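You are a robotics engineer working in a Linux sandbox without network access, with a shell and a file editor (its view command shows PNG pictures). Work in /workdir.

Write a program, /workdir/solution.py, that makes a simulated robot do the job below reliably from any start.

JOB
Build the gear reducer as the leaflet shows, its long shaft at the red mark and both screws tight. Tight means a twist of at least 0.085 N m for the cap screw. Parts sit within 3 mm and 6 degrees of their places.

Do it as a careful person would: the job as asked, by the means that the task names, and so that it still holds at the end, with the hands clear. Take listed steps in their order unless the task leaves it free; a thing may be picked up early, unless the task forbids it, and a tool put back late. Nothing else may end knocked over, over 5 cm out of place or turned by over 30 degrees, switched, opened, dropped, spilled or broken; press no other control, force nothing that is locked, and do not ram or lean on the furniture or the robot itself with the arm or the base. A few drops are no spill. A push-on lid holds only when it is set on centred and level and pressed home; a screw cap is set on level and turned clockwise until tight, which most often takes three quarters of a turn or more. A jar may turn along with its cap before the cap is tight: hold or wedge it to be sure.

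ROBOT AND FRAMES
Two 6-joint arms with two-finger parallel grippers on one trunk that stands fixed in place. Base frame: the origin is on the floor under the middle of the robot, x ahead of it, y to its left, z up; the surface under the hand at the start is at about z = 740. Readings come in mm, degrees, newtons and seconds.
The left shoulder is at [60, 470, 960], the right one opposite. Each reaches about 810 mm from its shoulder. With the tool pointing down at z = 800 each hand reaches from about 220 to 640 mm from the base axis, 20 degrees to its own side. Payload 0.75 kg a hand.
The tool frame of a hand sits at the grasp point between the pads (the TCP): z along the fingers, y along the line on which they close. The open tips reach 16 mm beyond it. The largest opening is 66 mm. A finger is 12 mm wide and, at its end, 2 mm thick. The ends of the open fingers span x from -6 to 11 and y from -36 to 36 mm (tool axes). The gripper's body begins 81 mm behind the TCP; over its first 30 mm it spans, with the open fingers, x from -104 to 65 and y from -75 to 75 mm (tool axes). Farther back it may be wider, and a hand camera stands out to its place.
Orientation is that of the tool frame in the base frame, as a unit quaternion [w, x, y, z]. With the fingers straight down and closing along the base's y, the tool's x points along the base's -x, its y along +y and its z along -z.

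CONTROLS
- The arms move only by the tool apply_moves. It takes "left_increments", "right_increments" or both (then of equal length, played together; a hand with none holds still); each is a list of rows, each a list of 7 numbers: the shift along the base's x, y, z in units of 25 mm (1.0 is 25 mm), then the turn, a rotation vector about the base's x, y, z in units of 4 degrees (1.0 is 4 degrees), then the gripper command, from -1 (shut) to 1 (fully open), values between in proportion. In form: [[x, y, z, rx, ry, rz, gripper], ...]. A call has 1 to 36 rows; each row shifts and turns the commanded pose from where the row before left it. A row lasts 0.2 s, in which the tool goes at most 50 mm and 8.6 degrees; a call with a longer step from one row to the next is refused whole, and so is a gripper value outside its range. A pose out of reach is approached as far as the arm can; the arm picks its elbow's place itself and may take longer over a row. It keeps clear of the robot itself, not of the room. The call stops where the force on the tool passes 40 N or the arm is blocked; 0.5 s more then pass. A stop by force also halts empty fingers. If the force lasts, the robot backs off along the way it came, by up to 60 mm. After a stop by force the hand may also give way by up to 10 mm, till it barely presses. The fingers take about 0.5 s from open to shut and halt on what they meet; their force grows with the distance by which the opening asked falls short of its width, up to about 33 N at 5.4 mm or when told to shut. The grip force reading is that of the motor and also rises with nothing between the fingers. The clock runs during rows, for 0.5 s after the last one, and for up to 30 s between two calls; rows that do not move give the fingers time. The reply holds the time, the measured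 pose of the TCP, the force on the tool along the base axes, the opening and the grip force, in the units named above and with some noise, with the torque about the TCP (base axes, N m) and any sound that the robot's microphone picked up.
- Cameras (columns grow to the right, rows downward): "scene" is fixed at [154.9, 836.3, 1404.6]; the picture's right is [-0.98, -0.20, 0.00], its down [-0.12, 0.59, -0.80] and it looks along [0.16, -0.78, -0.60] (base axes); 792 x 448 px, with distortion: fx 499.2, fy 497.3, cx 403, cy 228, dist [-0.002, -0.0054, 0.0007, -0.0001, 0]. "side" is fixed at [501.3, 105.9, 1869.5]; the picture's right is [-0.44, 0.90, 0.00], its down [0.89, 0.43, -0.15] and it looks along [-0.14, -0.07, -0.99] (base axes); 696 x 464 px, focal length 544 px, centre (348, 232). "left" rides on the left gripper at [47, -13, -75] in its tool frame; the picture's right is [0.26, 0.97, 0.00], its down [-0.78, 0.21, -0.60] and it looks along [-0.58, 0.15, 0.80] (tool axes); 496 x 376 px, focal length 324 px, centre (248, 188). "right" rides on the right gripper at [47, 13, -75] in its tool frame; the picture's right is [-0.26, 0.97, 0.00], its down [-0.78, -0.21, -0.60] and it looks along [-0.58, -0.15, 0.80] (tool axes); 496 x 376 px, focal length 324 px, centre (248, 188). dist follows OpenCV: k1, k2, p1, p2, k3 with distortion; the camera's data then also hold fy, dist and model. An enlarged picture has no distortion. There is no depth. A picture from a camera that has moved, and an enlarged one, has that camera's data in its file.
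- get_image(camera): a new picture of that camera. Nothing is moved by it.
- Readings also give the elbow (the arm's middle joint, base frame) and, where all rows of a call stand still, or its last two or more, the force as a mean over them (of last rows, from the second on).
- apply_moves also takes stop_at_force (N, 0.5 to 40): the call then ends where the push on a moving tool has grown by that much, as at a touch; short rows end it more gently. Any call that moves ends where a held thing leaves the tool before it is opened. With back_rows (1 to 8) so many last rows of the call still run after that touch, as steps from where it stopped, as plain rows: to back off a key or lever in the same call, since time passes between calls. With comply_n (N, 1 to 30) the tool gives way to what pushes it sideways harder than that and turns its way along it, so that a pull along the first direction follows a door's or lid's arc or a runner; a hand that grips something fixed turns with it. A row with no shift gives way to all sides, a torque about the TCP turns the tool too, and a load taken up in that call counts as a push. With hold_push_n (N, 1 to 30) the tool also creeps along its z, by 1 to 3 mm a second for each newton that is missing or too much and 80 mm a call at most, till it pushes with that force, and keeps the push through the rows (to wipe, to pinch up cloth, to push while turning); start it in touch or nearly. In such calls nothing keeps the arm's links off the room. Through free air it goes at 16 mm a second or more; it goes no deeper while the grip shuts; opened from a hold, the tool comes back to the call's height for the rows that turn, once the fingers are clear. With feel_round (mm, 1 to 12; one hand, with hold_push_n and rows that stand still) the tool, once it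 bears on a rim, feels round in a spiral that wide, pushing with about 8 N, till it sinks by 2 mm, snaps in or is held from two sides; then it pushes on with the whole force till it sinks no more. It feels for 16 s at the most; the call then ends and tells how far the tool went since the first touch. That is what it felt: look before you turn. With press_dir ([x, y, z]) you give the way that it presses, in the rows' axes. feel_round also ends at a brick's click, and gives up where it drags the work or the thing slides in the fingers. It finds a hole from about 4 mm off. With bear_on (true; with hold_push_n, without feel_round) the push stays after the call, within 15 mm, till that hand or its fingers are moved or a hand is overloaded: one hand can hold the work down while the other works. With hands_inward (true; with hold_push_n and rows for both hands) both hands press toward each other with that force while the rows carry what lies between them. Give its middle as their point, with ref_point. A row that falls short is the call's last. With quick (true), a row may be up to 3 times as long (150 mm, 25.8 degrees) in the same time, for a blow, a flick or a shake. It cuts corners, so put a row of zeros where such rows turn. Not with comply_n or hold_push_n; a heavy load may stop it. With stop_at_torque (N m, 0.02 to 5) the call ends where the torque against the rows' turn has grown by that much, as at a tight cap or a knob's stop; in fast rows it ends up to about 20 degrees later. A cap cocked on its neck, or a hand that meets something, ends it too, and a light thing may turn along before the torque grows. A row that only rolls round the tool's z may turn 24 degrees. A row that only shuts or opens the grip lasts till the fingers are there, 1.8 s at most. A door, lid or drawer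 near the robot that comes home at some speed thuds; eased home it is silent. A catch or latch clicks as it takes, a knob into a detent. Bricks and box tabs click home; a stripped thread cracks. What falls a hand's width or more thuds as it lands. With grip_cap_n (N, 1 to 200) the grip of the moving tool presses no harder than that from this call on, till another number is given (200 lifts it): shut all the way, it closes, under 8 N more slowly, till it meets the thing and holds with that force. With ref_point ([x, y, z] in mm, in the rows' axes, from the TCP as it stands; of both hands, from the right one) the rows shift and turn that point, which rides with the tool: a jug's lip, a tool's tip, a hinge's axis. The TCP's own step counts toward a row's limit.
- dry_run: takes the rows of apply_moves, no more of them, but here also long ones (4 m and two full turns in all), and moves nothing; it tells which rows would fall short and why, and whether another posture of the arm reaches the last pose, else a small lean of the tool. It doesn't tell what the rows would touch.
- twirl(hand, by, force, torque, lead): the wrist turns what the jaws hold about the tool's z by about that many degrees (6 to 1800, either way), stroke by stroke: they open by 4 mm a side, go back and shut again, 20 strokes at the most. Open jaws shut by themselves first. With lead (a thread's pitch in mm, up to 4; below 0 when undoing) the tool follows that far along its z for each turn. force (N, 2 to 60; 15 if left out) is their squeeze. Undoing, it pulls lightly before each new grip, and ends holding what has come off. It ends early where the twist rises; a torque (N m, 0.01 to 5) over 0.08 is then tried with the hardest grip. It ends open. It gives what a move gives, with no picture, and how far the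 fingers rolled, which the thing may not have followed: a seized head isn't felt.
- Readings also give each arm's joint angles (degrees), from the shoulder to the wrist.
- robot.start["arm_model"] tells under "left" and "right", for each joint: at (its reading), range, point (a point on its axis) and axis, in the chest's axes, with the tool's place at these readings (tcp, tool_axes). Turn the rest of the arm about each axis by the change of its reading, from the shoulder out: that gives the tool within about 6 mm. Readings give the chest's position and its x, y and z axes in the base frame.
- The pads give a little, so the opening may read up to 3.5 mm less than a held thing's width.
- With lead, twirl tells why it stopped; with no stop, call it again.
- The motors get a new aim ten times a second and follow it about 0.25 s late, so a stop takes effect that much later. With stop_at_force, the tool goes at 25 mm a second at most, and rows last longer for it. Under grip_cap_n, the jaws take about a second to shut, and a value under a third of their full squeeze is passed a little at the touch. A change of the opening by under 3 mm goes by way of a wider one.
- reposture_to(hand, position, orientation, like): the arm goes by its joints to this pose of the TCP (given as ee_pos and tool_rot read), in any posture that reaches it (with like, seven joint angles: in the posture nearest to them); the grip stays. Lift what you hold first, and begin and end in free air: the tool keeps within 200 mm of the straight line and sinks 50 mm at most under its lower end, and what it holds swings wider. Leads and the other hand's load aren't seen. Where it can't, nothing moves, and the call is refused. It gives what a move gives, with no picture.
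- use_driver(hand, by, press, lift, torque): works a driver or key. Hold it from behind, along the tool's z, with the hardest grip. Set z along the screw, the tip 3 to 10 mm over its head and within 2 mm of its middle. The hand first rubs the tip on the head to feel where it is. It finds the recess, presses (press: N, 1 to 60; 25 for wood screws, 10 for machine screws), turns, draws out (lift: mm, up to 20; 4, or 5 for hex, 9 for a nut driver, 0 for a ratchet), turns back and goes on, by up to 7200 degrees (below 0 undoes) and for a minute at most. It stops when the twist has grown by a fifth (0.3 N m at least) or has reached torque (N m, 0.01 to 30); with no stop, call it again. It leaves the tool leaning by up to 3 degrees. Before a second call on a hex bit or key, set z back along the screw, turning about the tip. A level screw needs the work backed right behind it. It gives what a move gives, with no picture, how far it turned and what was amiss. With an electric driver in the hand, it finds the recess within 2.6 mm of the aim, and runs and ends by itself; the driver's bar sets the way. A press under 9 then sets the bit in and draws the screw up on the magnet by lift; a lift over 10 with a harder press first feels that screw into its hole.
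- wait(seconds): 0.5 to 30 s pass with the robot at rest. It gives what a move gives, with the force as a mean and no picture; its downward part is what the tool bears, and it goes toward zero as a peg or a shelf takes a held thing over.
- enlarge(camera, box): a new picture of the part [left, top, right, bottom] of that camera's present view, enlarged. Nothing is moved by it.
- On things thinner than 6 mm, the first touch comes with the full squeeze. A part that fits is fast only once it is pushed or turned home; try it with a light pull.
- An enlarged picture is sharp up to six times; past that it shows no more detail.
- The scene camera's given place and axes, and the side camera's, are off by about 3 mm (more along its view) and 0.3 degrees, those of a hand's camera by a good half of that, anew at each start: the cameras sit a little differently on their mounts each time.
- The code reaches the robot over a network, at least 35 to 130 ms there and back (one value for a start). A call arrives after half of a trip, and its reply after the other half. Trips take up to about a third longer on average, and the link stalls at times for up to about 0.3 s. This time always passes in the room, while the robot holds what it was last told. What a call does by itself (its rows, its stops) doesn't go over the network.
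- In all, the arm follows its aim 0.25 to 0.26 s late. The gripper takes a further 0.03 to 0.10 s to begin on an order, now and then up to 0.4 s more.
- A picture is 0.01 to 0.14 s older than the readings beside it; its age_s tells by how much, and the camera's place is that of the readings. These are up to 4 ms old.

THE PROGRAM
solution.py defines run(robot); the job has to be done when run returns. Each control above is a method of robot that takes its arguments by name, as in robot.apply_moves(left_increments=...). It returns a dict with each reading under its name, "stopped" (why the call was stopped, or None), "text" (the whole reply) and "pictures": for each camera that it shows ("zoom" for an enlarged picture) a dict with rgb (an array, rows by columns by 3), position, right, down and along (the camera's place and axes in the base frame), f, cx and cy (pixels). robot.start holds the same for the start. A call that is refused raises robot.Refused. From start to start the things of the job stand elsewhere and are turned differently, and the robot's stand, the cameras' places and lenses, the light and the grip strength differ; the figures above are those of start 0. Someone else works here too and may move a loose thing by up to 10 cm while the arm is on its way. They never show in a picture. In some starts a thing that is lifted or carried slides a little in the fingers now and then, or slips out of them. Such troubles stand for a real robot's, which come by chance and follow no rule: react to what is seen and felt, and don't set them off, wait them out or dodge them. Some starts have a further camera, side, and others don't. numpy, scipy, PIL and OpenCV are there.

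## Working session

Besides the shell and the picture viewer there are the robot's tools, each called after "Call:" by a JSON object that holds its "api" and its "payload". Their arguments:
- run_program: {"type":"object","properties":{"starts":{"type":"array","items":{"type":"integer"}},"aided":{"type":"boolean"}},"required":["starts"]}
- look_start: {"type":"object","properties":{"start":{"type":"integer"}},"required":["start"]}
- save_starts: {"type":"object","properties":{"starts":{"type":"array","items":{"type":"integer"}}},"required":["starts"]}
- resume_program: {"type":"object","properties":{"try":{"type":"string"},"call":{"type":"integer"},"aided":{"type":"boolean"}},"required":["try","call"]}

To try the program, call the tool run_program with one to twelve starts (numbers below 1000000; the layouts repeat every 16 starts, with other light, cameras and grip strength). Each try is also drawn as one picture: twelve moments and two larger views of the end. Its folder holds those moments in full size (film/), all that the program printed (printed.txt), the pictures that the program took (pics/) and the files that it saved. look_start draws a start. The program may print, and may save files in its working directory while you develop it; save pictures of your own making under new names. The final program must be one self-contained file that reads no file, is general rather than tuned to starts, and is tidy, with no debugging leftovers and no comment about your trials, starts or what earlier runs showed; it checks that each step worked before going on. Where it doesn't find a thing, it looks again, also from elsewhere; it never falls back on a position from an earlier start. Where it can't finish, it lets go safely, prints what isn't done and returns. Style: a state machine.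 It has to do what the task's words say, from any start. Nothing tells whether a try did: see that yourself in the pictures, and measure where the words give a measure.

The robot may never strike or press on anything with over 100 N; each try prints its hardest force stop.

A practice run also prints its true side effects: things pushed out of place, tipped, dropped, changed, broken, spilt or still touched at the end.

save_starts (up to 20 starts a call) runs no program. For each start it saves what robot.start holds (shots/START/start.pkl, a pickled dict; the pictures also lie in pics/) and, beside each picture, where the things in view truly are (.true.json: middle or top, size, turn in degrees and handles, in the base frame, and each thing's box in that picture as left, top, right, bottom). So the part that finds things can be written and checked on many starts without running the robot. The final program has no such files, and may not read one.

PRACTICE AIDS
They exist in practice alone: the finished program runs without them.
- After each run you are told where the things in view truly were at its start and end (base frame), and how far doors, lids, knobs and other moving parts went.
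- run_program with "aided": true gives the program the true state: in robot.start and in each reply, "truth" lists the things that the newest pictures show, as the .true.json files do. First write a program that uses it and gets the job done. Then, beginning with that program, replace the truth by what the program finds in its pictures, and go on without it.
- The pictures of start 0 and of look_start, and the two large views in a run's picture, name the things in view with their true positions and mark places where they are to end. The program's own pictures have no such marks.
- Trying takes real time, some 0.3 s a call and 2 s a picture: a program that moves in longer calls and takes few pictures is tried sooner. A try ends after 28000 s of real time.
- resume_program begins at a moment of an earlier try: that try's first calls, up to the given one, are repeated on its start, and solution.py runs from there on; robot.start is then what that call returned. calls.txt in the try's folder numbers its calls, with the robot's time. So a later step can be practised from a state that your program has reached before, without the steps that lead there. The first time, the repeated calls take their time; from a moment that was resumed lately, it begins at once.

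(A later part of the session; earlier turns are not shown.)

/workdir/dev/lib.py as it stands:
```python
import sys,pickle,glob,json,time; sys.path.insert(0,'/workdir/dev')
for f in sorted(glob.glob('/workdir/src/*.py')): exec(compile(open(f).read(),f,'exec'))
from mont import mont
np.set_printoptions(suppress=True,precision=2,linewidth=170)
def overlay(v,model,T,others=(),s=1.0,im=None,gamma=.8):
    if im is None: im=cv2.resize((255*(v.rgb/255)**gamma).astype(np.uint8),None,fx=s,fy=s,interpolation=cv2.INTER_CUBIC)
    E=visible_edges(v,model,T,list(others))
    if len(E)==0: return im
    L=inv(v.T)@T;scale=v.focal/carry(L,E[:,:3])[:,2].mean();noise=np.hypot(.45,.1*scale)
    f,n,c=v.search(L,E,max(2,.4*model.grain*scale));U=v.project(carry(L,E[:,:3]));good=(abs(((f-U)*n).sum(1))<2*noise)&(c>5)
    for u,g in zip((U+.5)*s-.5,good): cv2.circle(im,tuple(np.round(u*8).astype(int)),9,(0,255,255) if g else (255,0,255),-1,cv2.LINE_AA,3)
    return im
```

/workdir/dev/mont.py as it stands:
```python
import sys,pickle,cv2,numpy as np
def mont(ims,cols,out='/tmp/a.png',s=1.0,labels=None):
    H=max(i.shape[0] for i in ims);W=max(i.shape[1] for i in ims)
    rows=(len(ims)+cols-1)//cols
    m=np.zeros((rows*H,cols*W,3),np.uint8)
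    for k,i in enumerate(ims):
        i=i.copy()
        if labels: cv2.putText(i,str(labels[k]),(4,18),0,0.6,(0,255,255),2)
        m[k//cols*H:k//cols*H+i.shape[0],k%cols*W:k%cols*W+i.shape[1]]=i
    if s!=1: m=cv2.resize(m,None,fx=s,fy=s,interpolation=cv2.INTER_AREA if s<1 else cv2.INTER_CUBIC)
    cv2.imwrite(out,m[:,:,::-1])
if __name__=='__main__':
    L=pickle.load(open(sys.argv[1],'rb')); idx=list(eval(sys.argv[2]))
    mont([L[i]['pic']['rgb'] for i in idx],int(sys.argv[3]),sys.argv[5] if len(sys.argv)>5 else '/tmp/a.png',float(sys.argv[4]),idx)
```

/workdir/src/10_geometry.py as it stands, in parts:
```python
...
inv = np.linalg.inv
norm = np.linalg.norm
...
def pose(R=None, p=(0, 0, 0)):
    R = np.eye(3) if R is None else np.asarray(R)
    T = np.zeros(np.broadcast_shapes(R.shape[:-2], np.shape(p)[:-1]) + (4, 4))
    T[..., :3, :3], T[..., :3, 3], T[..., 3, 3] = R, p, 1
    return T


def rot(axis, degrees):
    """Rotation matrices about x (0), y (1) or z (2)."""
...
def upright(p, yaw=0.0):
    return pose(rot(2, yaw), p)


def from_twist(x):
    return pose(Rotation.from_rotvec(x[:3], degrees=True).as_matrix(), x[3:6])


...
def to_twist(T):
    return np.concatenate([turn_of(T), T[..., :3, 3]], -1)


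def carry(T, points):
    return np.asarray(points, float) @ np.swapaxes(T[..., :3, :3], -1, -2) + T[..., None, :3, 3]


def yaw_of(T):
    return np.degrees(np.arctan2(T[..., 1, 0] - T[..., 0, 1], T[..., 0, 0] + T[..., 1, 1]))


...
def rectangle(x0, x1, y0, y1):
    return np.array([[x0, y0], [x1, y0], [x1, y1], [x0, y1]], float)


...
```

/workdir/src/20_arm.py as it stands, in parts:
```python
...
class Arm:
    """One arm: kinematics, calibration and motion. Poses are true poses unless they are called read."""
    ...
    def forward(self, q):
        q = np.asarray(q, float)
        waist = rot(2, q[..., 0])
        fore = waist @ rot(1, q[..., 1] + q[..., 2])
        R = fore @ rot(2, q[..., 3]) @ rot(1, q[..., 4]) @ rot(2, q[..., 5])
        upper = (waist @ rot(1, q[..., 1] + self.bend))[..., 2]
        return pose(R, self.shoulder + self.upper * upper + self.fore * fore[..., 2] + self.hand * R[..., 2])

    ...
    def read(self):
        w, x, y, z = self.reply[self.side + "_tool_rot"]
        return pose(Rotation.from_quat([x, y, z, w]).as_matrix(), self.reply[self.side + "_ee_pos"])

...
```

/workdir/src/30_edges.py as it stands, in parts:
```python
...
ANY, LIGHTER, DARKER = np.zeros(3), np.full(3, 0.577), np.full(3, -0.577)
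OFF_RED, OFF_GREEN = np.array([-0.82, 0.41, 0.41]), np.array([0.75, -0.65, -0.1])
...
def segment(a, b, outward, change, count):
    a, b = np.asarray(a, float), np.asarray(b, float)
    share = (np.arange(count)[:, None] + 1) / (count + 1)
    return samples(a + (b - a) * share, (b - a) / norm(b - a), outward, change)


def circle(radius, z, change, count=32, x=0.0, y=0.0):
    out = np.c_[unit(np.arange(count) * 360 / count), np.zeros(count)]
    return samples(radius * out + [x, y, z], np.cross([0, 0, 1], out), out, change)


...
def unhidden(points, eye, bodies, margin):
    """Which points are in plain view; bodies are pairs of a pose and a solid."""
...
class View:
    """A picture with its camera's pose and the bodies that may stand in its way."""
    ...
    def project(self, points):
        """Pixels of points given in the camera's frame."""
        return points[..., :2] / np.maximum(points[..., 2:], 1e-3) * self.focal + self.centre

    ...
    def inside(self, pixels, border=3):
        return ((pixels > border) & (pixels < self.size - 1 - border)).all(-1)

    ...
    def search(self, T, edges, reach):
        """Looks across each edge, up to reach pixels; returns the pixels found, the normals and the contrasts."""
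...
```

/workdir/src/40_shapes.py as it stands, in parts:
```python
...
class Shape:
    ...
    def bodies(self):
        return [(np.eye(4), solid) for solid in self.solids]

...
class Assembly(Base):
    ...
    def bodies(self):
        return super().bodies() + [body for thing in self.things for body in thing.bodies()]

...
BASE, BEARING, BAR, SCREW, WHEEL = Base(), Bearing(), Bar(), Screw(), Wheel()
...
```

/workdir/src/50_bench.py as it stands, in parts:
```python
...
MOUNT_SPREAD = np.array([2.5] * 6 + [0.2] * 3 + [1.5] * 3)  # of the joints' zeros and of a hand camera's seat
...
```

Call:
{"api": "run_program", "payload": {"starts": [0,4,9], "aided": true}}

```text
start 0: the program ran to its end; ended at 100 s after 60 calls; force stops 0; side effects: none; picture: runs/011_start0/film.png
truly, at the start (base frame, mm): reducer base middle [397.0, 48.0, 786.0], turned -92.0 degrees; flanged housing middle [269.0, 377.0, 751.0], turned 168.0 degrees; ball bearing middle [337.0, 408.0, 746.0], turned -133.0 degrees; long shaft middle [476.0, 334.0, 795.0], turned -95.0 degrees; flanged housing middle [241.0, 300.0, 750.0], turned 171.0 degrees; ball bearing middle [492.0, 135.0, 746.0], turned -131.0 degrees; short shaft middle [470.0, 275.0, 786.0], turned -95.0 degrees; flanged housing middle [331.0, 263.0, 751.0], turned 75.0 degrees; ball bearing middle [486.0, 191.0, 746.0], turned 55.0 degrees; stepped shaft middle [481.0, 394.0, 786.0], turned -95.0 degrees; small gear middle [280.0, -126.0, 751.0], turned -110.0 degrees; large gear middle [266.0, -237.0, 751.0], turned 5.0 degrees; small gear middle [424.0, -252.0, 751.0], turned -36.0 degrees; large gear middle [327.0, -361.0, 751.0], turned 73.0 degrees; bridge bar middle [280.0, 49.0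, 757.0], turned -97.0 degrees; hand wheel middle [535.0, -365.0, 751.0], turned 106.0 degrees
truly, at the end (base frame, mm): reducer base middle [397.0, 48.0, 786.0], turned -92.0 degrees; flanged housing middle [269.0, 377.0, 751.0], turned 168.0 degrees; ball bearing middle [337.0, 408.0, 746.0], turned -133.0 degrees; long shaft middle [476.0, 334.0, 795.0], turned -95.0 degrees; flanged housing middle [241.0, 300.0, 750.0], turned 171.0 degrees; ball bearing middle [492.0, 135.0, 746.0], turned -131.0 degrees; short shaft middle [470.0, 275.0, 786.0], turned -95.0 degrees; flanged housing middle [331.0, 263.0, 751.0], turned 75.0 degrees; ball bearing middle [486.0, 191.0, 746.0], turned 55.0 degrees; stepped shaft middle [481.0, 394.0, 786.0], turned -95.0 degrees; small gear middle [280.0, -126.0, 751.0], turned -110.0 degrees; large gear middle [266.0, -237.0, 751.0], turned 5.0 degrees; small gear middle [424.0, -252.0, 751.0], turned -36.0 degrees; large gear middle [327.0, -361.0, 751.0], turned 73.0 degrees; bridge bar middle [280.0, 49.0, 757.0], turned -97.0 degrees; hand wheel middle [535.0, -365.0, 751.0], turned 106.0 degrees
8  0.22  0.03] [o14]
calibrated 14 [-1.63  0.15 -0.47  1.88 -3.    2.72 -0.1   0.13  0.14 -1.19  0.35  0.23] [-0.83  0.62 -0.82 -0.55  1.78  0.03  0.12 -0.14 -0.13  1.99  0.26 -1.38] [402.22  41.9  739.47 -93.45] 0.94
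travel right [ 268.95 -129.85  812.3 ] (0.0, -739.5) [ 1.11 -1.55 -0.16  1.69 -6.45  8.25] 
small gear 0.7 67 [ 1.46 -2.79  0.05] [ 0.08  1.61 -0.75] [o15]
travel right [ 252.35 -205.91  842.  ] (0.0, -739.5) [-0.63  0.3  -0.38  0.1   1.37 -3.53] 
small gear 0.79 67 [ 2.16 -4.18  0.06] [-0.97  0.77 -0.79] [o16]
travel right [ 254.49 -239.1   812.3 ] (0.0, -739.5) [-0.76 -0.13 -0.24  4.04  2.64  3.47] 
large gear 0.9 144 [-0.38 -2.81  0.81] [-0.14  0.19 -1.18] [o17]
travel right [ 237.06 -284.45  860.27] (0.0, -739.5) [-0.66 -0.45 -0.01 -2.02 -0.85 -3.96] 
large gear 0.82 132 [-0.48 -3.9   1.02] [-0.21 -0.07 -1.28] [o18]
travel right [ 412.4  -250.52  812.3 ] (0.0, -739.5) [ 1.07  0.39 -0.05  5.36  0.51 11.93] 
small gear 0.62 62 [ 1.52 -5.07 -0.34] [ 0.5  -2.43 -0.69] [o19]
travel right [ 363.62 -311.19  842.  ] (0.0, -739.5) [-1.14 -0.01 -0.38 -4.58  2.68 -2.79] 
small gear 0.56 49 [ 0.31 -5.18 -0.45] [ 1.6   0.66 -0.35] [o20]
travel right [ 315.75 -357.78  812.3 ] (0.0, -739.5) [-0.57 -0.75 -0.24  0.01  2.1  -1.28] 
large gear 0.88 140 [-1.44 -4.17  0.98] [-0.18  0.26 -0.74] [o21]
travel right [ 296.11 -376.11  867.95] (0.0, -739.5) [-0.37 -0.43 -0.   -3.48 -1.53 -3.06] 
large gear 0.93 149 [-2.64 -4.86  1.02] [-0.    0.24 -0.77] [o22]
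travel right [ 363.1  -517.    993.47] (0.0, -739.5) [-0.02 -0.32  0.83 -3.74  2.48  1.83] 
travel left [232.56 308.36 813.47] (0.0, -739.5) [-0.02 -0.05 -0.76  1.42  3.02 -4.22] 
green housing 0.84 104 [10.2  -2.47  0.2 ] [-0.26 -0.56 -0.38] [o23]
travel left [206.75 304.27 869.14] (0.0, -739.5) [ 0.31 -0.97 -0.53 -1.04  2.48 -1.8 ] 
green housing 0.81 108 [ 9.63 -2.33  1.32] [ 0.05 -0.22 -0.57] [o24]
travel left [321.75 270.46 813.47] (0.0, -739.5) [ 0.78  1.22 -0.42  2.78 -3.37  8.51] 
blue housing 0.75 89 [ 9.33 -3.5   0.46] [ 0.1  -0.21 -1.27] [o25]
travel left [275.57 270.31 861.42] (0.0, -739.5) [ 0.94 -1.28  0.21 -4.03 -1.7  -6.38] 
blue housing 0.8 98 [ 9.29 -3.22  0.96] [ 0.03 -0.32 -1.38] [o26]
travel left [ 276.13 -102.16  810.4 ] (0.0, -739.5) [ 1.12  1.95 -0.73  8.94 -9.09 24.26] 
small gear 0.62 54 [ 0.7  -2.54 -1.28] [ 0.32  1.82 -1.47] [o27]
travel left [218.   -67.6  843.03] (0.0, -814.5) [ 0.77 -1.01  0.5  -0.2  -1.75 -0.94] 
small gear 0.58 49 [ 1.82 -4.26 -1.92] [-1.97  0.28 -1.42] [o28]

start 4: the program ran to its end; ended at 100 s after 60 calls; force stops 0; side effects: none; picture: runs/011_start4/film.png
truly, at the start (base frame, mm): reducer base middle [556.0, 66.0, 786.0], turned -70.0 degrees; flanged housing middle [368.0, 412.0, 751.0], turned 166.0 degrees; ball bearing middle [436.0, 90.0, 746.0], turned 0.0 degrees; long shaft middle [575.0, 350.0, 795.0], turned -90.0 degrees; flanged housing middle [667.0, 464.0, 750.0], turned 14.0 degrees; ball bearing middle [706.0, 220.0, 746.0], turned 84.0 degrees; short shaft middle [575.0, 290.0, 786.0], turned -90.0 degrees; flanged housing middle [413.0, 271.0, 751.0], turned -12.0 degrees; ball bearing middle [413.0, 350.0, 746.0], turned 165.0 degrees; stepped shaft middle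 [575.0, 410.0, 786.0], turned -90.0 degrees; small gear middle [506.0, -167.0, 751.0], turned -41.0 degrees; large gear middle [391.0, -185.0, 751.0], turned -77.0 degrees; small gear middle [455.0, -291.0, 751.0], turned -77.0 degrees; large gear middle [429.0, -394.0, 751.0], turned -54.0 degrees; bridge bar middle [375.0, 56.0, 757.0], turned -96.0 degrees; hand wheel middle [552.0, -328.0, 751.0], turned -153.0 degrees
truly, at the end (base frame, mm): reducer base middle [556.0, 66.0, 786.0], turned -70.0 degrees; flanged housing middle [368.0, 412.0, 751.0], turned 166.0 degrees; ball bearing middle [436.0, 90.0, 746.0], turned 0.0 degrees; long shaft middle [575.0, 350.0, 795.0], turned -90.0 degrees; flanged housing middle [667.0, 464.0, 750.0], turned 14.0 degrees; ball bearing middle [706.0, 220.0, 746.0], turned 84.0 degrees; short shaft middle [575.0, 290.0, 786.0], turned -90.0 degrees; flanged housing middle [413.0, 271.0, 751.0], turned -12.0 degrees; ball bearing middle [413.0, 350.0, 746.0], turned 165.0 degrees; stepped shaft middle [575.0, 410.0, 786.0], turned -90.0 degrees; small gear middle [506.0, -167.0, 751.0], turned -41.0 degrees; large gear middle [391.0, -185.0, 751.0], turned -77.0 degrees; small gear middle [455.0, -291.0, 751.0], turned -77.0 degrees; large gear middle [429.0, -394.0, 751.0], turned -54.0 degrees; bridge bar middle [375.0, 56.0, 757.0], turned -96.0 degrees; hand wheel middle [552.0, -328.0, 751.0], turned -153.0 degrees
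  0.18  0.19  0.33 -0.79] [o14]
calibrated 14 [ 1.59  0.25 -0.18 -0.26  1.32  1.66  0.13 -0.02 -0.02  0.68  2.04 -1.13] [ 0.29  0.41 -0.61  2.02 -2.72 -0.83 -0.05  0.09  0.05  0.43  0.16 -1.04] [561.47  78.35 739.65 -69.13] 0.82
travel right [ 493.46 -167.23  812.56] (0.0, -739.6) [ 2.33 -0.87  0.94  0.88 -5.85  3.21] 
small gear 0.64 61 [ 9.07 10.31 -0.57] [1.27 1.09 1.28] [o15]
travel right [ 449.12 -230.94  841.75] (0.0, -739.6) [-1.05  0.05 -0.3  -2.87  1.78 -0.09] 
small gear 0.56 44 [ 9.23  9.73 -0.71] [-1.06 -2.21 -0.35] [o16]
travel right [ 378.57 -186.66  812.56] (0.0, -739.6) [ 0.42 -0.64 -0.03  0.64 -0.04 -0.14] 
large gear 0.87 132 [9.3  8.35 0.24] [ 0.02 -0.05  1.71] [o17]
travel right [ 341.77 -255.01  841.75] (0.0, -739.6) [-0.72 -0.39  0.47 -2.92 -2.43 -4.76] 
large gear 0.84 123 [9.16 8.03 0.99] [-0.17 -0.28  1.55] [o18]
travel right [ 442.61 -289.09  812.56] (0.0, -739.6) [ 0.03 -0.54 -0.29  3.06  4.63  6.13] 
small gear 0.66 63 [11.19  9.36  0.13] [ 2.29 -0.06  1.98] [o19]
travel right [ 388.05 -344.31  841.75] (0.0, -739.6) [-1.05 -0.23 -0.52 -5.7   1.05 -3.11] 
small gear 0.57 46 [11.5   9.9  -0.26] [ 1.74 -0.84  1.65] [o20]
travel right [ 417.33 -389.41  812.56] (0.0, -739.6) [-0.34 -0.74 -0.49  1.39  3.22  3.35] 
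large gear 0.85 126 [11.93  7.59  1.04] [-0.04  0.06  1.55] [o21]
travel right [ 376.83 -415.9   860.32] (0.0, -739.6) [-0.4  -0.4  -0.13 -4.77 -0.38 -3.36] 
large gear 0.84 125 [11.87  7.66  1.27] [-0.1  -0.1   1.55] [o22]
travel right [ 363.1  -517.    993.65] (0.0, -739.6) [ 0.64  0.04  0.91 -1.38 -3.17  0.05] 
travel left [357.41 415.65 813.58] (0.0, -739.6) [0.59 0.17 0.89 1.35 0.03 0.43] 
blue housing 0.84 113 [-3.03  7.18  1.31] [ 0.04 -0.09  1.74] [o23]
travel left [315.15 395.15 861.54] (0.0, -739.6) [ 0.62 -1.48 -0.85 -1.52 -2.52 -3.6 ] 
blue housing 0.65 81 [ 0.06  8.05 -2.3 ] [ 0.95 -1.28  1.52] [o24]
travel left [645.52 454.02 810.56] (0.0, -889.6) [-0.65  1.   -0.38  7.94  4.73 19.2 ] 
green housing 0.89 101 [-5.67 14.87  0.65] [-0.05 -0.04  1.07] [o25]
travel left [617.92 438.14 861.54] (0.0, -739.6) [-0.19  0.37  0.3   1.57 -3.68  0.53] 
green housing 0.88 108 [-6.23 14.94  0.4 ] [0.09 0.12 1.26] [o26]
travel left [404.15 277.86 813.58] (0.0, -889.6) [ 0.53 -0.11  0.03 -5.04  1.61 -6.74] 
blue housing 0.82 104 [-0.44  8.84  0.69] [ 0.14 -0.17  1.91] [o27]
travel left [328.35 276.87 843.19] (0.0, -739.6) [ 1.7  -1.83 -0.21 -7.84 -5.38 -4.71] 
blue housing 0.91 106 [-0.73  8.5   0.77] [ 0.31 -0.34  1.7 ] [o28]

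start 9: the program ran to its end; ended at 101 s after 60 calls; force stops 0; side effects: none; picture: runs/011_start9/film.png
truly, at the start (base frame, mm): reducer base middle [459.0, -141.0, 786.0], turned 59.0 degrees; flanged housing middle [303.0, 105.0, 751.0], turned -139.0 degrees; ball bearing middle [272.0, 307.0, 746.0], turned 7.0 degrees; long shaft middle [498.0, 131.0, 795.0], turned -83.0 degrees; flanged housing middle [259.0, 198.0, 750.0], turned 1.0 degrees; ball bearing middle [570.0, 146.0, 746.0], turned -159.0 degrees; short shaft middle [506.0, 71.0, 786.0], turned -83.0 degrees; flanged housing middle [268.0, 11.0, 751.0], turned -15.0 degrees; ball bearing middle [410.0, 299.0, 746.0], turned -70.0 degrees; stepped shaft middle [490.0, 190.0, 786.0], turned -83.0 degrees; small gear middle [406.0, -365.0, 751.0], turned -57.0 degrees; large gear middle [277.0, -370.0, 751.0], turned -66.0 degrees; small gear middle [368.0, -468.0, 751.0], turned -102.0 degrees; large gear middle [261.0, -565.0, 751.0], turned -58.0 degrees; bridge bar middle [258.0, -169.0, 757.0], turned -95.0 degrees; hand wheel middle [445.0, -510.0, 751.0], turned -162.0 degrees
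truly, at the end (base frame, mm): reducer base middle [459.0, -141.0, 786.0], turned 59.0 degrees; flanged housing middle [303.0, 105.0, 751.0], turned -139.0 degrees; ball bearing middle [272.0, 307.0, 746.0], turned 7.0 degrees; long shaft middle [498.0, 131.0, 795.0], turned -83.0 degrees; flanged housing middle [259.0, 198.0, 750.0], turned 1.0 degrees; ball bearing middle [570.0, 146.0, 746.0], turned -159.0 degrees; short shaft middle [506.0, 71.0, 786.0], turned -83.0 degrees; flanged housing middle [268.0, 11.0, 751.0], turned -15.0 degrees; ball bearing middle [410.0, 299.0, 746.0], turned -70.0 degrees; stepped shaft middle [490.0, 190.0, 786.0], turned -83.0 degrees; small gear middle [406.0, -365.0, 751.0], turned -57.0 degrees; large gear middle [277.0, -370.0, 751.0], turned -66.0 degrees; small gear middle [368.0, -468.0, 751.0], turned -102.0 degrees; large gear middle [261.0, -565.0, 751.0], turned -58.0 degrees; bridge bar middle [258.0, -169.0, 757.0], turned -95.0 degrees; hand wheel middle [445.0, -510.0, 751.0], turned -162.0 degrees
.88  0.38 -0.85] [o14]
calibrated 14 [-1.11  0.58  0.22  3.81  0.57 -0.62  0.38  0.23  0.16 -0.23  4.22 -2.48] [-0.3   0.07 -0.44  1.01  1.5   2.05  0.13 -0.02  0.01 -0.35  1.7  -1.77] [ 455.81 -139.74  739.97   58.33] 1.32
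travel right [292.92  72.87 867.91] (0.0, -740.0) [-1.17  0.85  0.57  5.94 -3.77  5.15] 
blue housing 0.8 105 [-3.1   1.19 -3.44] [ 0.05 -0.33 -0.49] [o15]
travel right [290.35  21.93 842.15] (0.0, -740.0) [-0.61  0.03 -1.36 -1.68  1.16  1.15] 
blue housing 0.95 109 [-3.22  0.49 -1.78] [-0.46 -0.07 -0.18] [o16]
travel right [258.77   5.04 812.26] (0.0, -740.0) [ 0.67 -0.66  0.69 -0.93 -0.39 -0.16] 
blue housing 0.91 116 [-2.85  1.82 -2.11] [ 0.16 -0.61 -0.46] [o17]
travel right [254.67 -71.96 842.15] (0.0, -740.0) [-0.68 -0.62 -0.16 -3.9  -0.34 -2.14] 
blue housing 0.93 113 [-2.58  0.92 -1.6 ] [-0.49 -0.17 -0.6 ] [o18]
travel right [ 395.49 -361.81  812.26] (0.0, -890.0) [ 1.09 -1.17  0.7  -1.45 -1.93 -2.76] 
small gear 0.56 56 [-2.62  2.58  1.21] [2.33 0.35 0.43] [o19]
travel right [ 357.49 -390.85  860.31] (0.0, -740.0) [-0.53 -0.45 -0.6  -5.18 -0.64 -3.82] 
small gear 0.68 65 [-2.78  1.91  0.67] [0.97 1.24 0.24] [o20]
travel right [ 358.83 -461.95  812.26] (0.0, -740.0) [ 0.41 -0.12  0.08  1.56 -0.48  1.44] 
small gear 0.54 54 [-2.72  1.64  1.28] [ 1.3   1.02 -0.56] [o21]
travel right [ 314.15 -478.98  860.31] (0.0, -740.0) [-0.28 -0.87 -0.14 -5.26 -0.86 -5.66] 
small gear 0.67 66 [-2.15  2.1   0.8 ] [ 2.47 -1.6   0.05] [o22]
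travel right [ 363.3  -517.    993.97] (0.0, -740.0) [ 0.37  1.06  0.22 -1.23 -1.33  5.84] 
travel left [297.09 116.52 813.69] (0.0, -740.0) [ 0.69  0.35  0.73  5.72 -4.61  4.18] 
blue housing 0.78 98 [-3.42 -1.    1.11] [ 0.17  0.41 -0.49] [o23]
travel left [228.5  148.87 842.57] (0.0, -740.0) [ 1.02 -0.24  1.03  1.23 -2.44 -4.81] 
blue housing 0.82 98 [-3.29  0.75  1.56] [ 0.33  0.72 -0.39] [o24]
travel left [252.59 209.24 813.69] (0.0, -740.0) [ 0.11  1.8  -0.72  6.38  1.14  3.84] 
green housing 0.94 118 [-4.36  0.59  0.6 ] [ 0.23  0.8  -0.96] [o25]
travel left [207.12 222.13 861.33] (0.0, -740.0) [ 0.42 -1.46  0.07 -4.06 -2.61 -5.53] 
green housing 0.85 106 [-2.64  0.98  1.51] [ 0.02  0.43 -0.19] [o26]
travel left [264.02  23.32 813.69] (0.0, -740.0) [ 0.52  1.58 -0.67  6.11 -1.72 17.24] 
blue housing 0.86 108 [-3.74 -0.44  1.65] [ 0.1   0.38 -0.77] [o27]
travel left [201.54  66.31 842.57] (0.0, -740.0) [ 1.21 -0.9   0.58 -3.79 -4.31 -4.45] 
blue housing 0.68 78 [-1.82  0.35  0.76] [ 0.06 -0.09  1.28] [o28]
```

```bash
cd /workdir; cat > /tmp/c1.py <<'E'
exec(open('/workdir/dev/lib.py').read())
class R: pass
def load(run,st):
    D=pickle.load(open(f'/workdir/runs/{run}_start{st}/log.pkl','rb'));r=R();r.start=pickle.load(open(f'/workdir/shots/{st}/start.pkl','rb'))
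    A=[Arm(r,'left'),Arm(r,'right')];print(st,r.start['chest position'],r.start['chest axes'])
    S=[(k,q,seen,W,0) for k,q,seen,W,l in D['s']];anch=[D['base']]
    for k,q,seen,info,T0,qual in D['log']:
        if qual<.75: continue
        j=[i for i,a in enumerate(anch) if np.allclose(a,T0)] or (anch.append(T0) or [len(anch)-1])
        S.append((k,q,seen,inv(np.linalg.cholesky(inv(info+1e-4*np.eye(6))+np.diag([.12,.12,.12,.6,.6,.6])**2)),j[0]))
    return A,S,anch
def grav(a,q):
    f=q[...,1]+q[...,2];T=a.forward(q);w=rot(2,-q[...,0]);z=(w@T[...,:3,2:3])[...,0]
    hand=z[...,0]*.1*1.0;fore=np.sin(np.radians(f))*(.3*1.0+.15*.8)+hand;up=np.sin(np.radians(q[...,1]+a.bend))*(.3*1.8+.15*.8)+fore
    Wz=(rot(2,q[...,0])@rot(1,f));ax4=Wz[...,2];ax5=(Wz@rot(2,q[...,3]))[...,1];tq=np.cross(T[...,:3,2]*.1,[0,0,-1.])
    return np.stack([0*f,up,fore,(tq*ax4).sum(-1),(tq*ax5).sum(-1),0*f],-1)
def solve(A,S,anch,flex,basep,links,truth):
    K,Q,SE,W,J=(np.array(c) for c in zip(*S));n=len(anch);anch=np.array(anch)
    sig=np.r_[np.tile(np.r_[MOUNT_SPREAD,np.array([.5,.5,.01,5,5,3])*basep+1e-4,np.full(3,2.)*links+1e-4],2),np.array([0,2,2,5,5,0])*flex+1e-4,np.tile([.3,.3,.3] if truth else [99,99,99],n)]
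    def f(y):
        x=y*sig;F=np.zeros_like(SE)
        for k,a in enumerate(A):
            e=x[21*k:21*k+21];o=K==k;L0=(a.upper,a.fore,a.hand);a.upper,a.fore,a.hand=L0+e[18:21]
            F[o]=pose(p=a.shoulder)@from_twist(e[12:18])@pose(p=-a.shoulder)@a.forward(Q[o]+e[:6]+grav(a,Q[o])*x[42:48])@a.mount@from_twist(e[6:12])@SE[o]
            a.upper,a.fore,a.hand=L0
        d=x[48:].reshape(-1,3);P=upright(anch[:,:3,3]+np.c_[d[:,:2],0*d[:,0]],yaw_of(anch)+d[:,2])
        f.E=to_twist(inv(P[J])@F)
        return np.r_[y,(W@f.E[...,None]).ravel()]
    r=least_squares(f,np.zeros(len(sig)),loss='soft_l1',f_scale=2.);f(r.x);x=r.x*sig
    print(' flex',flex,'base',basep,'links',links,'truth',truth,'cost %.0f'%r.cost,'n',len(S)*6,'rms',np.sqrt((f.E[J==0]**2).mean(0)),np.sqrt((f.E[J>0]**2).mean(0))[3:],'flex',x[43:47])
    if basep and truth: print('    ',x[:21],'\n    ',x[21:42])
    return f.E,K,Q
if __name__=='__main__':
  for st in(0,4,9):
    A,S,anch=load('011',st)
    for o in((0,0,0,0),(1,0,0,0),(0,1,0,0),(1,1,0,0),(1,1,1,0),(1,0,0,1),(1,1,0,1)): solve(A,S,anch,*o)
E
python3 /tmp/c1.py
```

```text
0 [0.1, -0.0, 960.0] [[1.0, -0.0002, 0.0], [0.0002, 1.0, 0.0], [0.0, 0.0, 1.0]]
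 flex 0 base 0 links 0 truth 0 cost 56 n 138 rms [0.23 0.25 0.22 1.01 0.51 0.78] [0.35 0.2  0.55] flex [-0. -0. -0.  0.]
 flex 1 base 0 links 0 truth 0 cost 52 n 138 rms [0.22 0.26 0.21 0.91 0.44 0.69] [0.33 0.14 0.46] flex [-0.1  -0.65 -1.17  0.11]
 flex 0 base 1 links 0 truth 0 cost 51 n 138 rms [0.2  0.24 0.2  0.98 0.44 0.74] [0.35 0.2  0.49] flex [-0. -0.  0. -0.]
 flex 1 base 1 links 0 truth 0 cost 48 n 138 rms [0.19 0.24 0.2  0.89 0.43 0.64] [0.32 0.11 0.51] flex [-0.02 -0.94 -0.8   0.1 ]
 flex 1 base 1 links 1 truth 0 cost 46 n 138 rms [0.18 0.23 0.2  0.86 0.44 0.62] [0.31 0.13 0.5 ] flex [ 0.15 -0.73 -0.98  0.02]
 flex 1 base 0 links 0 truth 1 cost 141 n 138 rms [0.32 0.26 0.22 1.52 0.71 1.66] [0.97 1.14 0.87] flex [ 0.17 -1.09  0.55 -0.17]
 flex 1 base 1 links 0 truth 1 cost 58 n 138 rms [0.21 0.23 0.2  1.   0.45 0.69] [0.32 0.25 0.47] flex [ 0.02 -0.45 -0.26 -0.41]
     [ -0.49   0.21  -0.3    1.87  -2.94   2.78   0.06   0.16   0.17  -1.69   1.44  -0.32  -0.2   -0.1   -0.   -12.87  -1.    -1.77  -0.     0.    -0.  ] 
     [ 0.16  0.68 -0.62 -0.52  1.79 -0.    0.22 -0.02 -0.03  1.01  1.21 -1.48  0.11 -0.37  0.    2.83  0.14 -2.31  0.    0.   -0.  ]
4 [0.1, 0.0, 960.1] [[1.0, -0.0002, 0.0], [0.0002, 1.0, 0.0], [0.0, 0.0, 1.0]]
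 flex 0 base 0 links 0 truth 0 cost 39 n 138 rms [0.08 0.23 0.17 0.87 0.54 0.71] [0.13 0.09 0.5 ] flex [-0. -0.  0. -0.]
 flex 1 base 0 links 0 truth 0 cost 33 n 138 rms [0.09 0.22 0.19 0.68 0.59 0.57] [0.11 0.16 0.31] flex [ 0.06 -1.47  1.43  0.44]
 flex 0 base 1 links 0 truth 0 cost 37 n 138 rms [0.11 0.24 0.18 0.83 0.54 0.67] [0.14 0.09 0.34] flex [-0. -0.  0. -0.]
 flex 1 base 1 links 0 truth 0 cost 31 n 138 rms [0.1  0.21 0.19 0.66 0.61 0.55] [0.1  0.15 0.25] flex [-0.02 -1.34  2.35  0.46]
 flex 1 base 1 links 1 truth 0 cost 30 n 138 rms [0.09 0.2  0.19 0.57 0.59 0.5 ] [0.16 0.14 0.24] flex [-0.02 -0.95  2.11 -0.51]
 flex 1 base 0 links 0 truth 1 cost 183 n 138 rms [0.25 0.25 0.23 1.38 1.91 1.46] [1.02 1.68 1.46] flex [-0.05 -0.76  3.88  0.57]
 flex 1 base 1 links 0 truth 1 cost 46 n 138 rms [0.12 0.2  0.21 0.73 0.7  0.59] [0.26 0.36 0.31] flex [-0.11 -0.54  2.87 -0.13]
     [ 0.09  0.45 -0.01 -0.25  1.33  1.56  0.15  0.    0.01  0.23  1.84 -0.15 -0.13 -0.08  0.    4.94  1.33  0.31  0.    0.   -0.  ] 
     [ -0.55   0.89  -0.48   2.06  -2.61  -0.32  -0.03   0.02  -0.02   1.59   0.28  -1.45   0.24  -0.47  -0.   -13.3   -3.89  -1.64  -0.    -0.    -0.  ]
9 [0.3, 0.0, 960.1] [[1.0, -0.0002, 0.0], [0.0002, 1.0, 0.0], [0.0, 0.0, 1.0]]
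 flex 0 base 0 links 0 truth 0 cost 103 n 138 rms [0.3  0.29 0.2  1.16 0.79 1.29] [0.56 0.37 0.74] flex [-0.  0.  0.  0.]
 flex 1 base 0 links 0 truth 0 cost 98 n 138 rms [0.31 0.25 0.2  1.01 0.7  1.41] [0.52 0.49 0.72] flex [-0.14  0.55  2.37  1.39]
 flex 0 base 1 links 0 truth 0 cost 57 n 138 rms [0.22 0.14 0.17 0.9  0.57 0.83] [0.32 0.3  0.49] flex [-0.  0. -0.  0.]
 flex 1 base 1 links 0 truth 0 cost 55 n 138 rms [0.21 0.15 0.16 0.86 0.53 0.82] [0.34 0.3  0.48] flex [-0.06 -0.25  1.78  2.45]
 flex 1 base 1 links 1 truth 0 cost 51 n 138 rms [0.18 0.13 0.17 0.82 0.48 0.74] [0.35 0.35 0.5 ] flex [0.09 0.25 1.12 1.3 ]
 flex 1 base 0 links 0 truth 1 cost 117 n 138 rms [0.31 0.26 0.19 1.09 0.74 1.25] [0.77 0.81 0.71] flex [-0.26  0.48  1.28  2.37]
 flex 1 base 1 links 0 truth 1 cost 58 n 138 rms [0.21 0.15 0.17 0.84 0.54 0.82] [0.37 0.36 0.52] flex [-0.04 -0.15  1.81  2.49]
     [-1.05  0.59  0.19  3.64  0.49 -1.19  0.15 -0.13 -0.12  1.13  1.19 -1.32  0.56 -0.77 -0.    0.23 -2.15  1.66  0.    0.   -0.  ] 
     [-0.34 -0.16 -0.45  0.94  1.63  1.57 -0.02 -0.07 -0.03 -0.69  1.13 -1.77  0.1   0.53 -0.    4.11 -1.72  0.69  0.    0.   -0.  ]
```

```bash
cd /workdir; cat > /tmp/c2.py <<'E'
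__name__='x';exec(open('/tmp/c1.py').read())
def solve2(A,S,anch,extra):
    K,Q,SE,W,J=(np.array(c) for c in zip(*S));n=len(anch);anch=np.array(anch)
    Dq=np.sign(np.diff(Q,axis=0,prepend=Q[:1]))
    sig=np.r_[np.tile(np.r_[MOUNT_SPREAD,np.array([.5,.5,.01,5,5,3]),np.full(6,.3 if extra=='back' else 1e-4),np.full(6,.01 if extra=='gain' else 1e-6),.01 if extra=='f' else 1e-6],2),np.tile([99,99,99],n)]
    def f(y):
        x=y*sig;F=np.zeros_like(SE)
        for k,a in enumerate(A):
            e=x[31*k:31*k+31];o=K==k;se=SE[o].copy();se[:,2,3]*=1+e[30]
            F[o]=pose(p=a.shoulder)@from_twist(e[12:18])@pose(p=-a.shoulder)@a.forward(Q[o]+e[:6]+Dq[o]*e[18:24]+(Q[o]-Q[o].mean(0))*e[24:30])@a.mount@from_twist(e[6:12])@se
        d=x[62:].reshape(-1,3);P=upright(anch[:,:3,3]+np.c_[d[:,:2],0*d[:,0]],yaw_of(anch)+d[:,2])
        f.E=to_twist(inv(P[J])@F)
        return np.r_[y,(W@f.E[...,None]).ravel()]
    r=least_squares(f,np.zeros(len(sig)),loss='soft_l1',f_scale=2.);f(r.x);x=r.x*sig
    print(extra,'cost %.0f'%r.cost,'rms',np.sqrt((f.E[J==0]**2).mean(0)),{'back':(x[18:24],x[49:55]),'gain':(x[24:30]*100,x[55:61]*100),'f':(x[30]*100,x[61]*100),'':''}[extra])
    return f.E[J==0]
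for st in(0,4,9):
    A,S,anch=load('011',st)
    for e in('','back','gain','f'): E=solve2(A,S,anch,e)
    if st==0: print(E)
E
python3 /tmp/c2.py; cat > dev/ov.py <<'E'
import sys,cv2,glob;sys.path.insert(0,'/workdir/dev')
from mont import mont
run=glob.glob('/workdir/runs/'+sys.argv[1].replace(':','*_start'))[0];idx=list(eval(sys.argv[2]))
ims=[cv2.imread(f'{run}/o{i:03d}.jpg') for i in idx];ims=[i[:,:,::-1] for i in ims if i is not None]
mont(ims,int(sys.argv[3]) if len(sys.argv)>3 else 3,'/tmp/a.png',float(sys.argv[4]) if len(sys.argv)>4 else 1.0)
E
python3 dev/ov.py 011:0 "[1,2,3,4,8,9]"
```

```text
0 [0.1, -0.0, 960.0] [[1.0, -0.0002, 0.0], [0.0002, 1.0, 0.0], [0.0, 0.0, 1.0]]
 cost 51 rms [0.2  0.24 0.2  0.98 0.44 0.74] 
back cost 49 rms [0.2  0.24 0.2  0.98 0.41 0.71] (array([ 0.01, -0.01, -0.01,  0.03, -0.01,  0.06]), array([ 0.  ,  0.  , -0.01, -0.03, -0.03, -0.  ]))
gain cost 45 rms [0.17 0.23 0.19 0.8  0.36 0.72] (array([0.33, 0.8 , 0.61, 0.05, 0.49, 0.25]), array([-0.02,  0.2 ,  0.29,  0.34,  0.16, -0.03]))
f cost 49 rms [0.19 0.23 0.2  0.93 0.42 0.69] (np.float64(-0.24777803789312933), np.float64(-0.5138957213954962))
[[ 0.06 -0.53  0.09  0.37 -0.26 -0.33]
 [ 0.08 -0.13  0.07 -0.26 -0.23 -0.41]
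 [ 0.43 -0.33 -0.06  0.47  0.54 -1.15]
 [-0.28  0.13  0.04  0.25 -0.32 -0.14]
 [-0.13 -0.11 -0.28 -0.22  1.14 -0.1 ]
 [-0.26 -0.32 -0.35  1.32  0.29 -1.87]
 [-0.05  0.01  0.08 -0.13  0.12  0.19]
 [ 0.11  0.17  0.02  0.27 -0.15  0.48]
 [-0.06 -0.15 -0.35 -0.09  0.09  0.34]
 [-0.26  0.02  0.14  0.5  -0.02 -0.53]
 [ 0.08 -0.05  0.14  0.27 -0.26 -0.1 ]
 [-0.14  0.21 -0.14 -1.34 -0.09 -0.37]
 [ 0.12  0.02 -0.13  0.51  0.67 -0.49]
 [ 0.15  0.34  0.39 -2.74  0.2  -0.71]]
4 [0.1, 0.0, 960.1] [[1.0, -0.0002, 0.0], [0.0002, 1.0, 0.0], [0.0, 0.0, 1.0]]
 cost 37 rms [0.11 0.24 0.18 0.83 0.54 0.67] 
back cost 33 rms [0.1  0.21 0.13 0.72 0.59 0.67] (array([ 0.  ,  0.02, -0.  , -0.02, -0.02,  0.06]), array([ 0.01, -0.  , -0.06, -0.07, -0.04, -0.07]))
gain cost 27 rms [0.09 0.18 0.14 0.54 0.55 0.57] (array([ 0.22,  0.43,  0.52, -0.13,  0.42,  0.17]), array([ 0.4 ,  0.4 ,  0.32, -0.63,  0.14, -0.42]))
f cost 35 rms [0.09 0.22 0.18 0.76 0.52 0.57] (np.float64(-0.5659047609180514), np.float64(-0.3554442802184446))
9 [0.3, 0.0, 960.1] [[1.0, -0.0002, 0.0], [0.0002, 1.0, 0.0], [0.0, 0.0, 1.0]]
 cost 57 rms [0.22 0.14 0.17 0.9  0.57 0.83] 
back cost 40 rms [0.16 0.13 0.14 0.55 0.57 0.47] (array([ 0.08,  0.02, -0.05, -0.14, -0.12, -0.2 ]), array([ 0.  , -0.03, -0.09, -0.04, -0.07,  0.02]))
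gain cost 48 rms [0.18 0.13 0.16 0.76 0.55 0.65] (array([ 0.74,  0.41,  0.14, -0.39, -0.07, -0.24]), array([ 0.43,  0.14,  0.02, -0.16, -0.18,  0.1 ]))
f cost 55 rms [0.2  0.14 0.17 0.9  0.53 0.79] (np.float64(-0.5248632175296525), np.float64(-0.28302297251250697))
```

View /tmp/a.png

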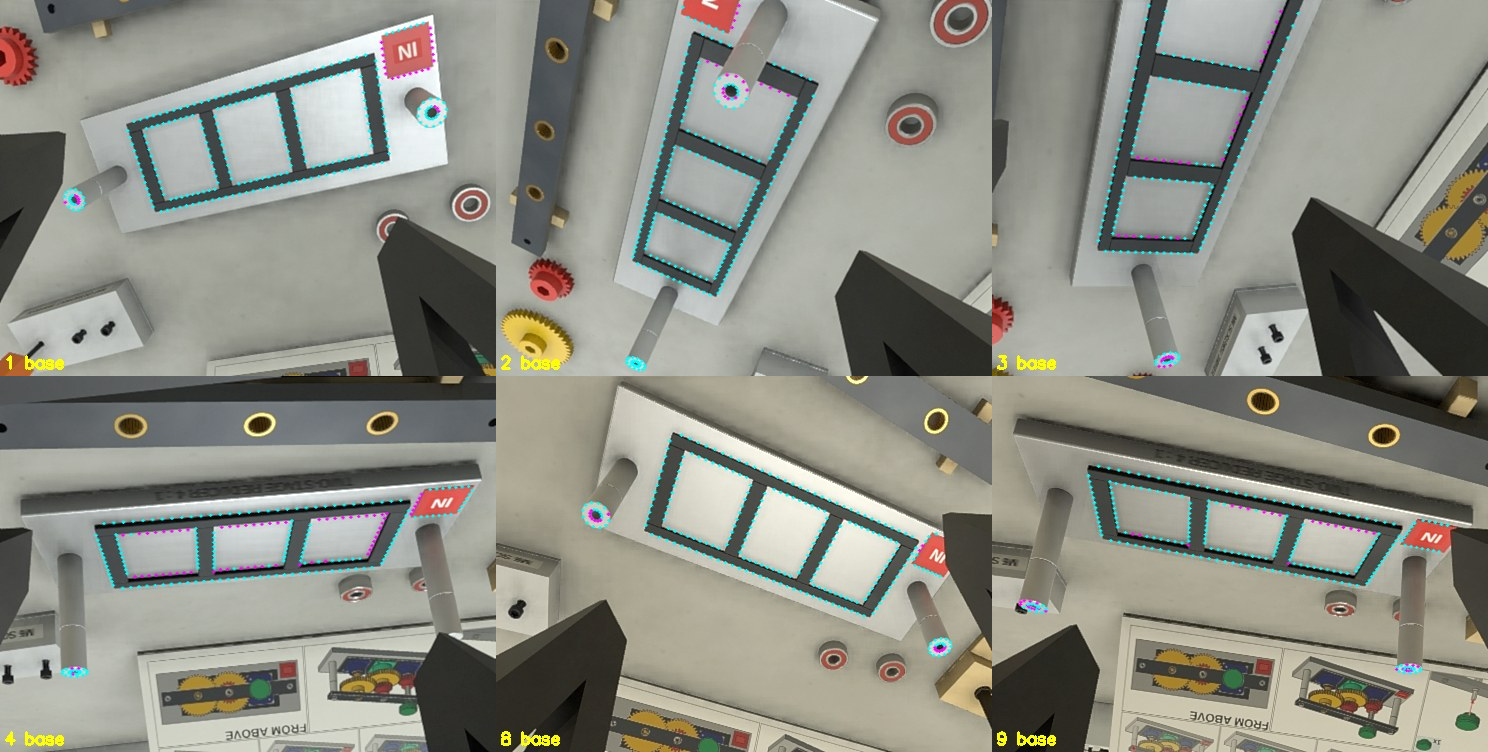

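```bash
cd /workdir; ls runs/011_start0/pics | head -8; cat runs/011_start0/pics/$(ls runs/011_start0/pics | grep json | tail -1); cat >> dev/lib.py <<'E'
def run_pics(folder):
    out=[]
    for f in sorted(glob.glob(f'/workdir/runs/{folder}/pics/*.png')):
        d=json.load(open(f[:-4]+'.json'));d['rgb']=cv2.imread(f)[:,:,::-1].copy();d['file']=f;out.append(d)
    return out
def shapefit(V,Ts,make,p,fixed=(),reaches=(3,2,2),tilt=10):
    keys=[k for k in p if k not in fixed];x=np.r_[[p[k] for k in keys],np.zeros(6*len(V))];p0=x[:len(keys)].copy();T00=list(Ts)
    for reach in reaches:
        M=[]
        for v,T in zip(V,Ts):
            eye=inv(T)[:3,3];E,bodies=make(p,eye);m,n,c=v.search(T,E,reach);W=v.T@T
            M.append((m,n,unhidden(E[:,:3],eye,bodies,-.45)&unhidden(carry(W,E[:,:3]),v.T[:3,3],v.screens,1)&(c>8)&v.inside(m),eye))
        def f(x):
            q={**p,**dict(zip(keys,x))};o=[(x[:len(keys)]-p0)*.3]
            for i,(v,T,(m,n,ok,eye)) in enumerate(zip(V,T00,M)):
                y=x[len(keys)+6*i:][:6];E=make(q,eye)[0]
                o+=[((v.project(carry(T@from_twist(y),E[ok,:3]))-m[ok])*n[ok]).sum(1),y/[tilt,tilt,10,10,10,10]]
            return np.concatenate(o)
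        from scipy.sparse import lil_matrix
        N=[M[i][2].sum()+6 for i in range(len(V))];S=lil_matrix((len(keys)+sum(N),len(x)));S[:,:len(keys)]=1;r0=len(keys)
        for i,n in enumerate(N): S[r0:r0+n,len(keys)+6*i:len(keys)+6*i+6]=1;r0+=n
        from scipy.optimize._numdiff import approx_derivative,group_columns
        g=group_columns(S)
        r=least_squares(f,x,lambda x:approx_derivative(f,x,method='2-point',sparsity=(S,g)).toarray(),loss='cauchy',f_scale=reach/5,max_nfev=6);x=r.x
        p={**p,**dict(zip(keys,x))};Ts=[T@from_twist(x[len(keys)+6*i:][:6]) for i,T in enumerate(T00)]
    print({k:round(float(x),2) for k,x in p.items()},'med',np.median(abs(r.fun)).round(2))
    return p,Ts
E
cat > /tmp/b1.py <<'E'
exec(open('/workdir/dev/lib.py').read())
def cont(eye,o,z0,z1,ch,n,hole=False):
    E=[]
    for a,b in zip(o,np.roll(o,-1,0)):
        t=(b-a)/norm(b-a);out=t[::-1]*([-1,1] if hole else [1,-1]);z=z0 if (eye[:2]-np.round(a))@out>0 else z1
        E.append(segment([*a,z],[*b,z],[*out,0],ch,n*(3 if norm(b-a)>120 else 1)))
    return np.vstack(E)
def make(p,eye):
    z0=p['z0'];z1=p['z1']
    E=[cont(eye,rectangle(x-p['a'],x+p['a'],-p['b'],p['b']),z0,z1,LIGHTER,6,True) for x in(-60,0,60)]
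    E+=[circle(r,92,ch,12,x*p['px']) for x in(-1,1) for r,ch in((p['h'],LIGHTER),(p['r'],DARKER))]
    E+=[cont(eye,rectangle(-p['A'],p['A'],-p['B'],p['B']),z0,z1,LIGHTER,6),cont(eye,rectangle(p['l0'],p['l1'],p['m0'],p['m1']),p['zl'],p['zl'],OFF_RED,4)]
    return np.vstack(E),BASE.bodies()
for st in(0,4,9):
    P=[p for p in run_pics(f'011_start{st}') if 'zoom' in p['file']][:14];S=pickle.load(open(f'/workdir/runs/011_start{st}/log.pkl','rb'))['s']
    V=[View(p,np.eye(4)) for p in P];Ts=[s[2] for s in S]
    p,Ts=shapefit(V,Ts,make,dict(z0=14,z1=18,a=24.6,b=29.7,px=118,h=3.4,r=7.5,A=95.5,B=37,l0=-132,l1=-101,m0=-46,m1=-17.5,zl=14))
E
python3 /tmp/b1.py
```

```text
000_left.json
000_left.png
000_right.json
000_right.png
000_scene.json
000_scene.png
000_side.json
000_side.png
{"position": [167.4, -8.9, 889.6], "right": [0.5095, 0.8522, -0.1186], "down": [0.503, -0.1831, 0.8446], "along": [0.6981, -0.49, -0.522], "f": 1303.7, "cx": 216.8, "cy": 527.2, "age_s": 0.099}{'z0': 14.89, 'z1': 17.89, 'a': 24.76, 'b': 29.8, 'px': 118.08, 'h': 2.72, 'r': 7.81, 'A': 95.37, 'B': 36.86, 'l0': -131.08, 'l1': -101.18, 'm0': -46.02, 'm1': -18.17, 'zl': 15.25} med 0.09
{'z0': 15.1, 'z1': 18.14, 'a': 24.71, 'b': 29.71, 'px': 117.94, 'h': 2.66, 'r': 7.84, 'A': 95.24, 'B': 36.73, 'l0': -130.92, 'l1': -101.08, 'm0': -45.85, 'm1': -18.01, 'zl': 15.44} med 0.09
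{'z0': 14.8, 'z1': 17.77, 'a': 24.68, 'b': 29.75, 'px': 118.11, 'h': 2.71, 'r': 7.9, 'A': 95.51, 'B': 36.97, 'l0': -131.26, 'l1': -101.13, 'm0': -46.21, 'm1': -18.02, 'zl': 15.09} med 0.11
```

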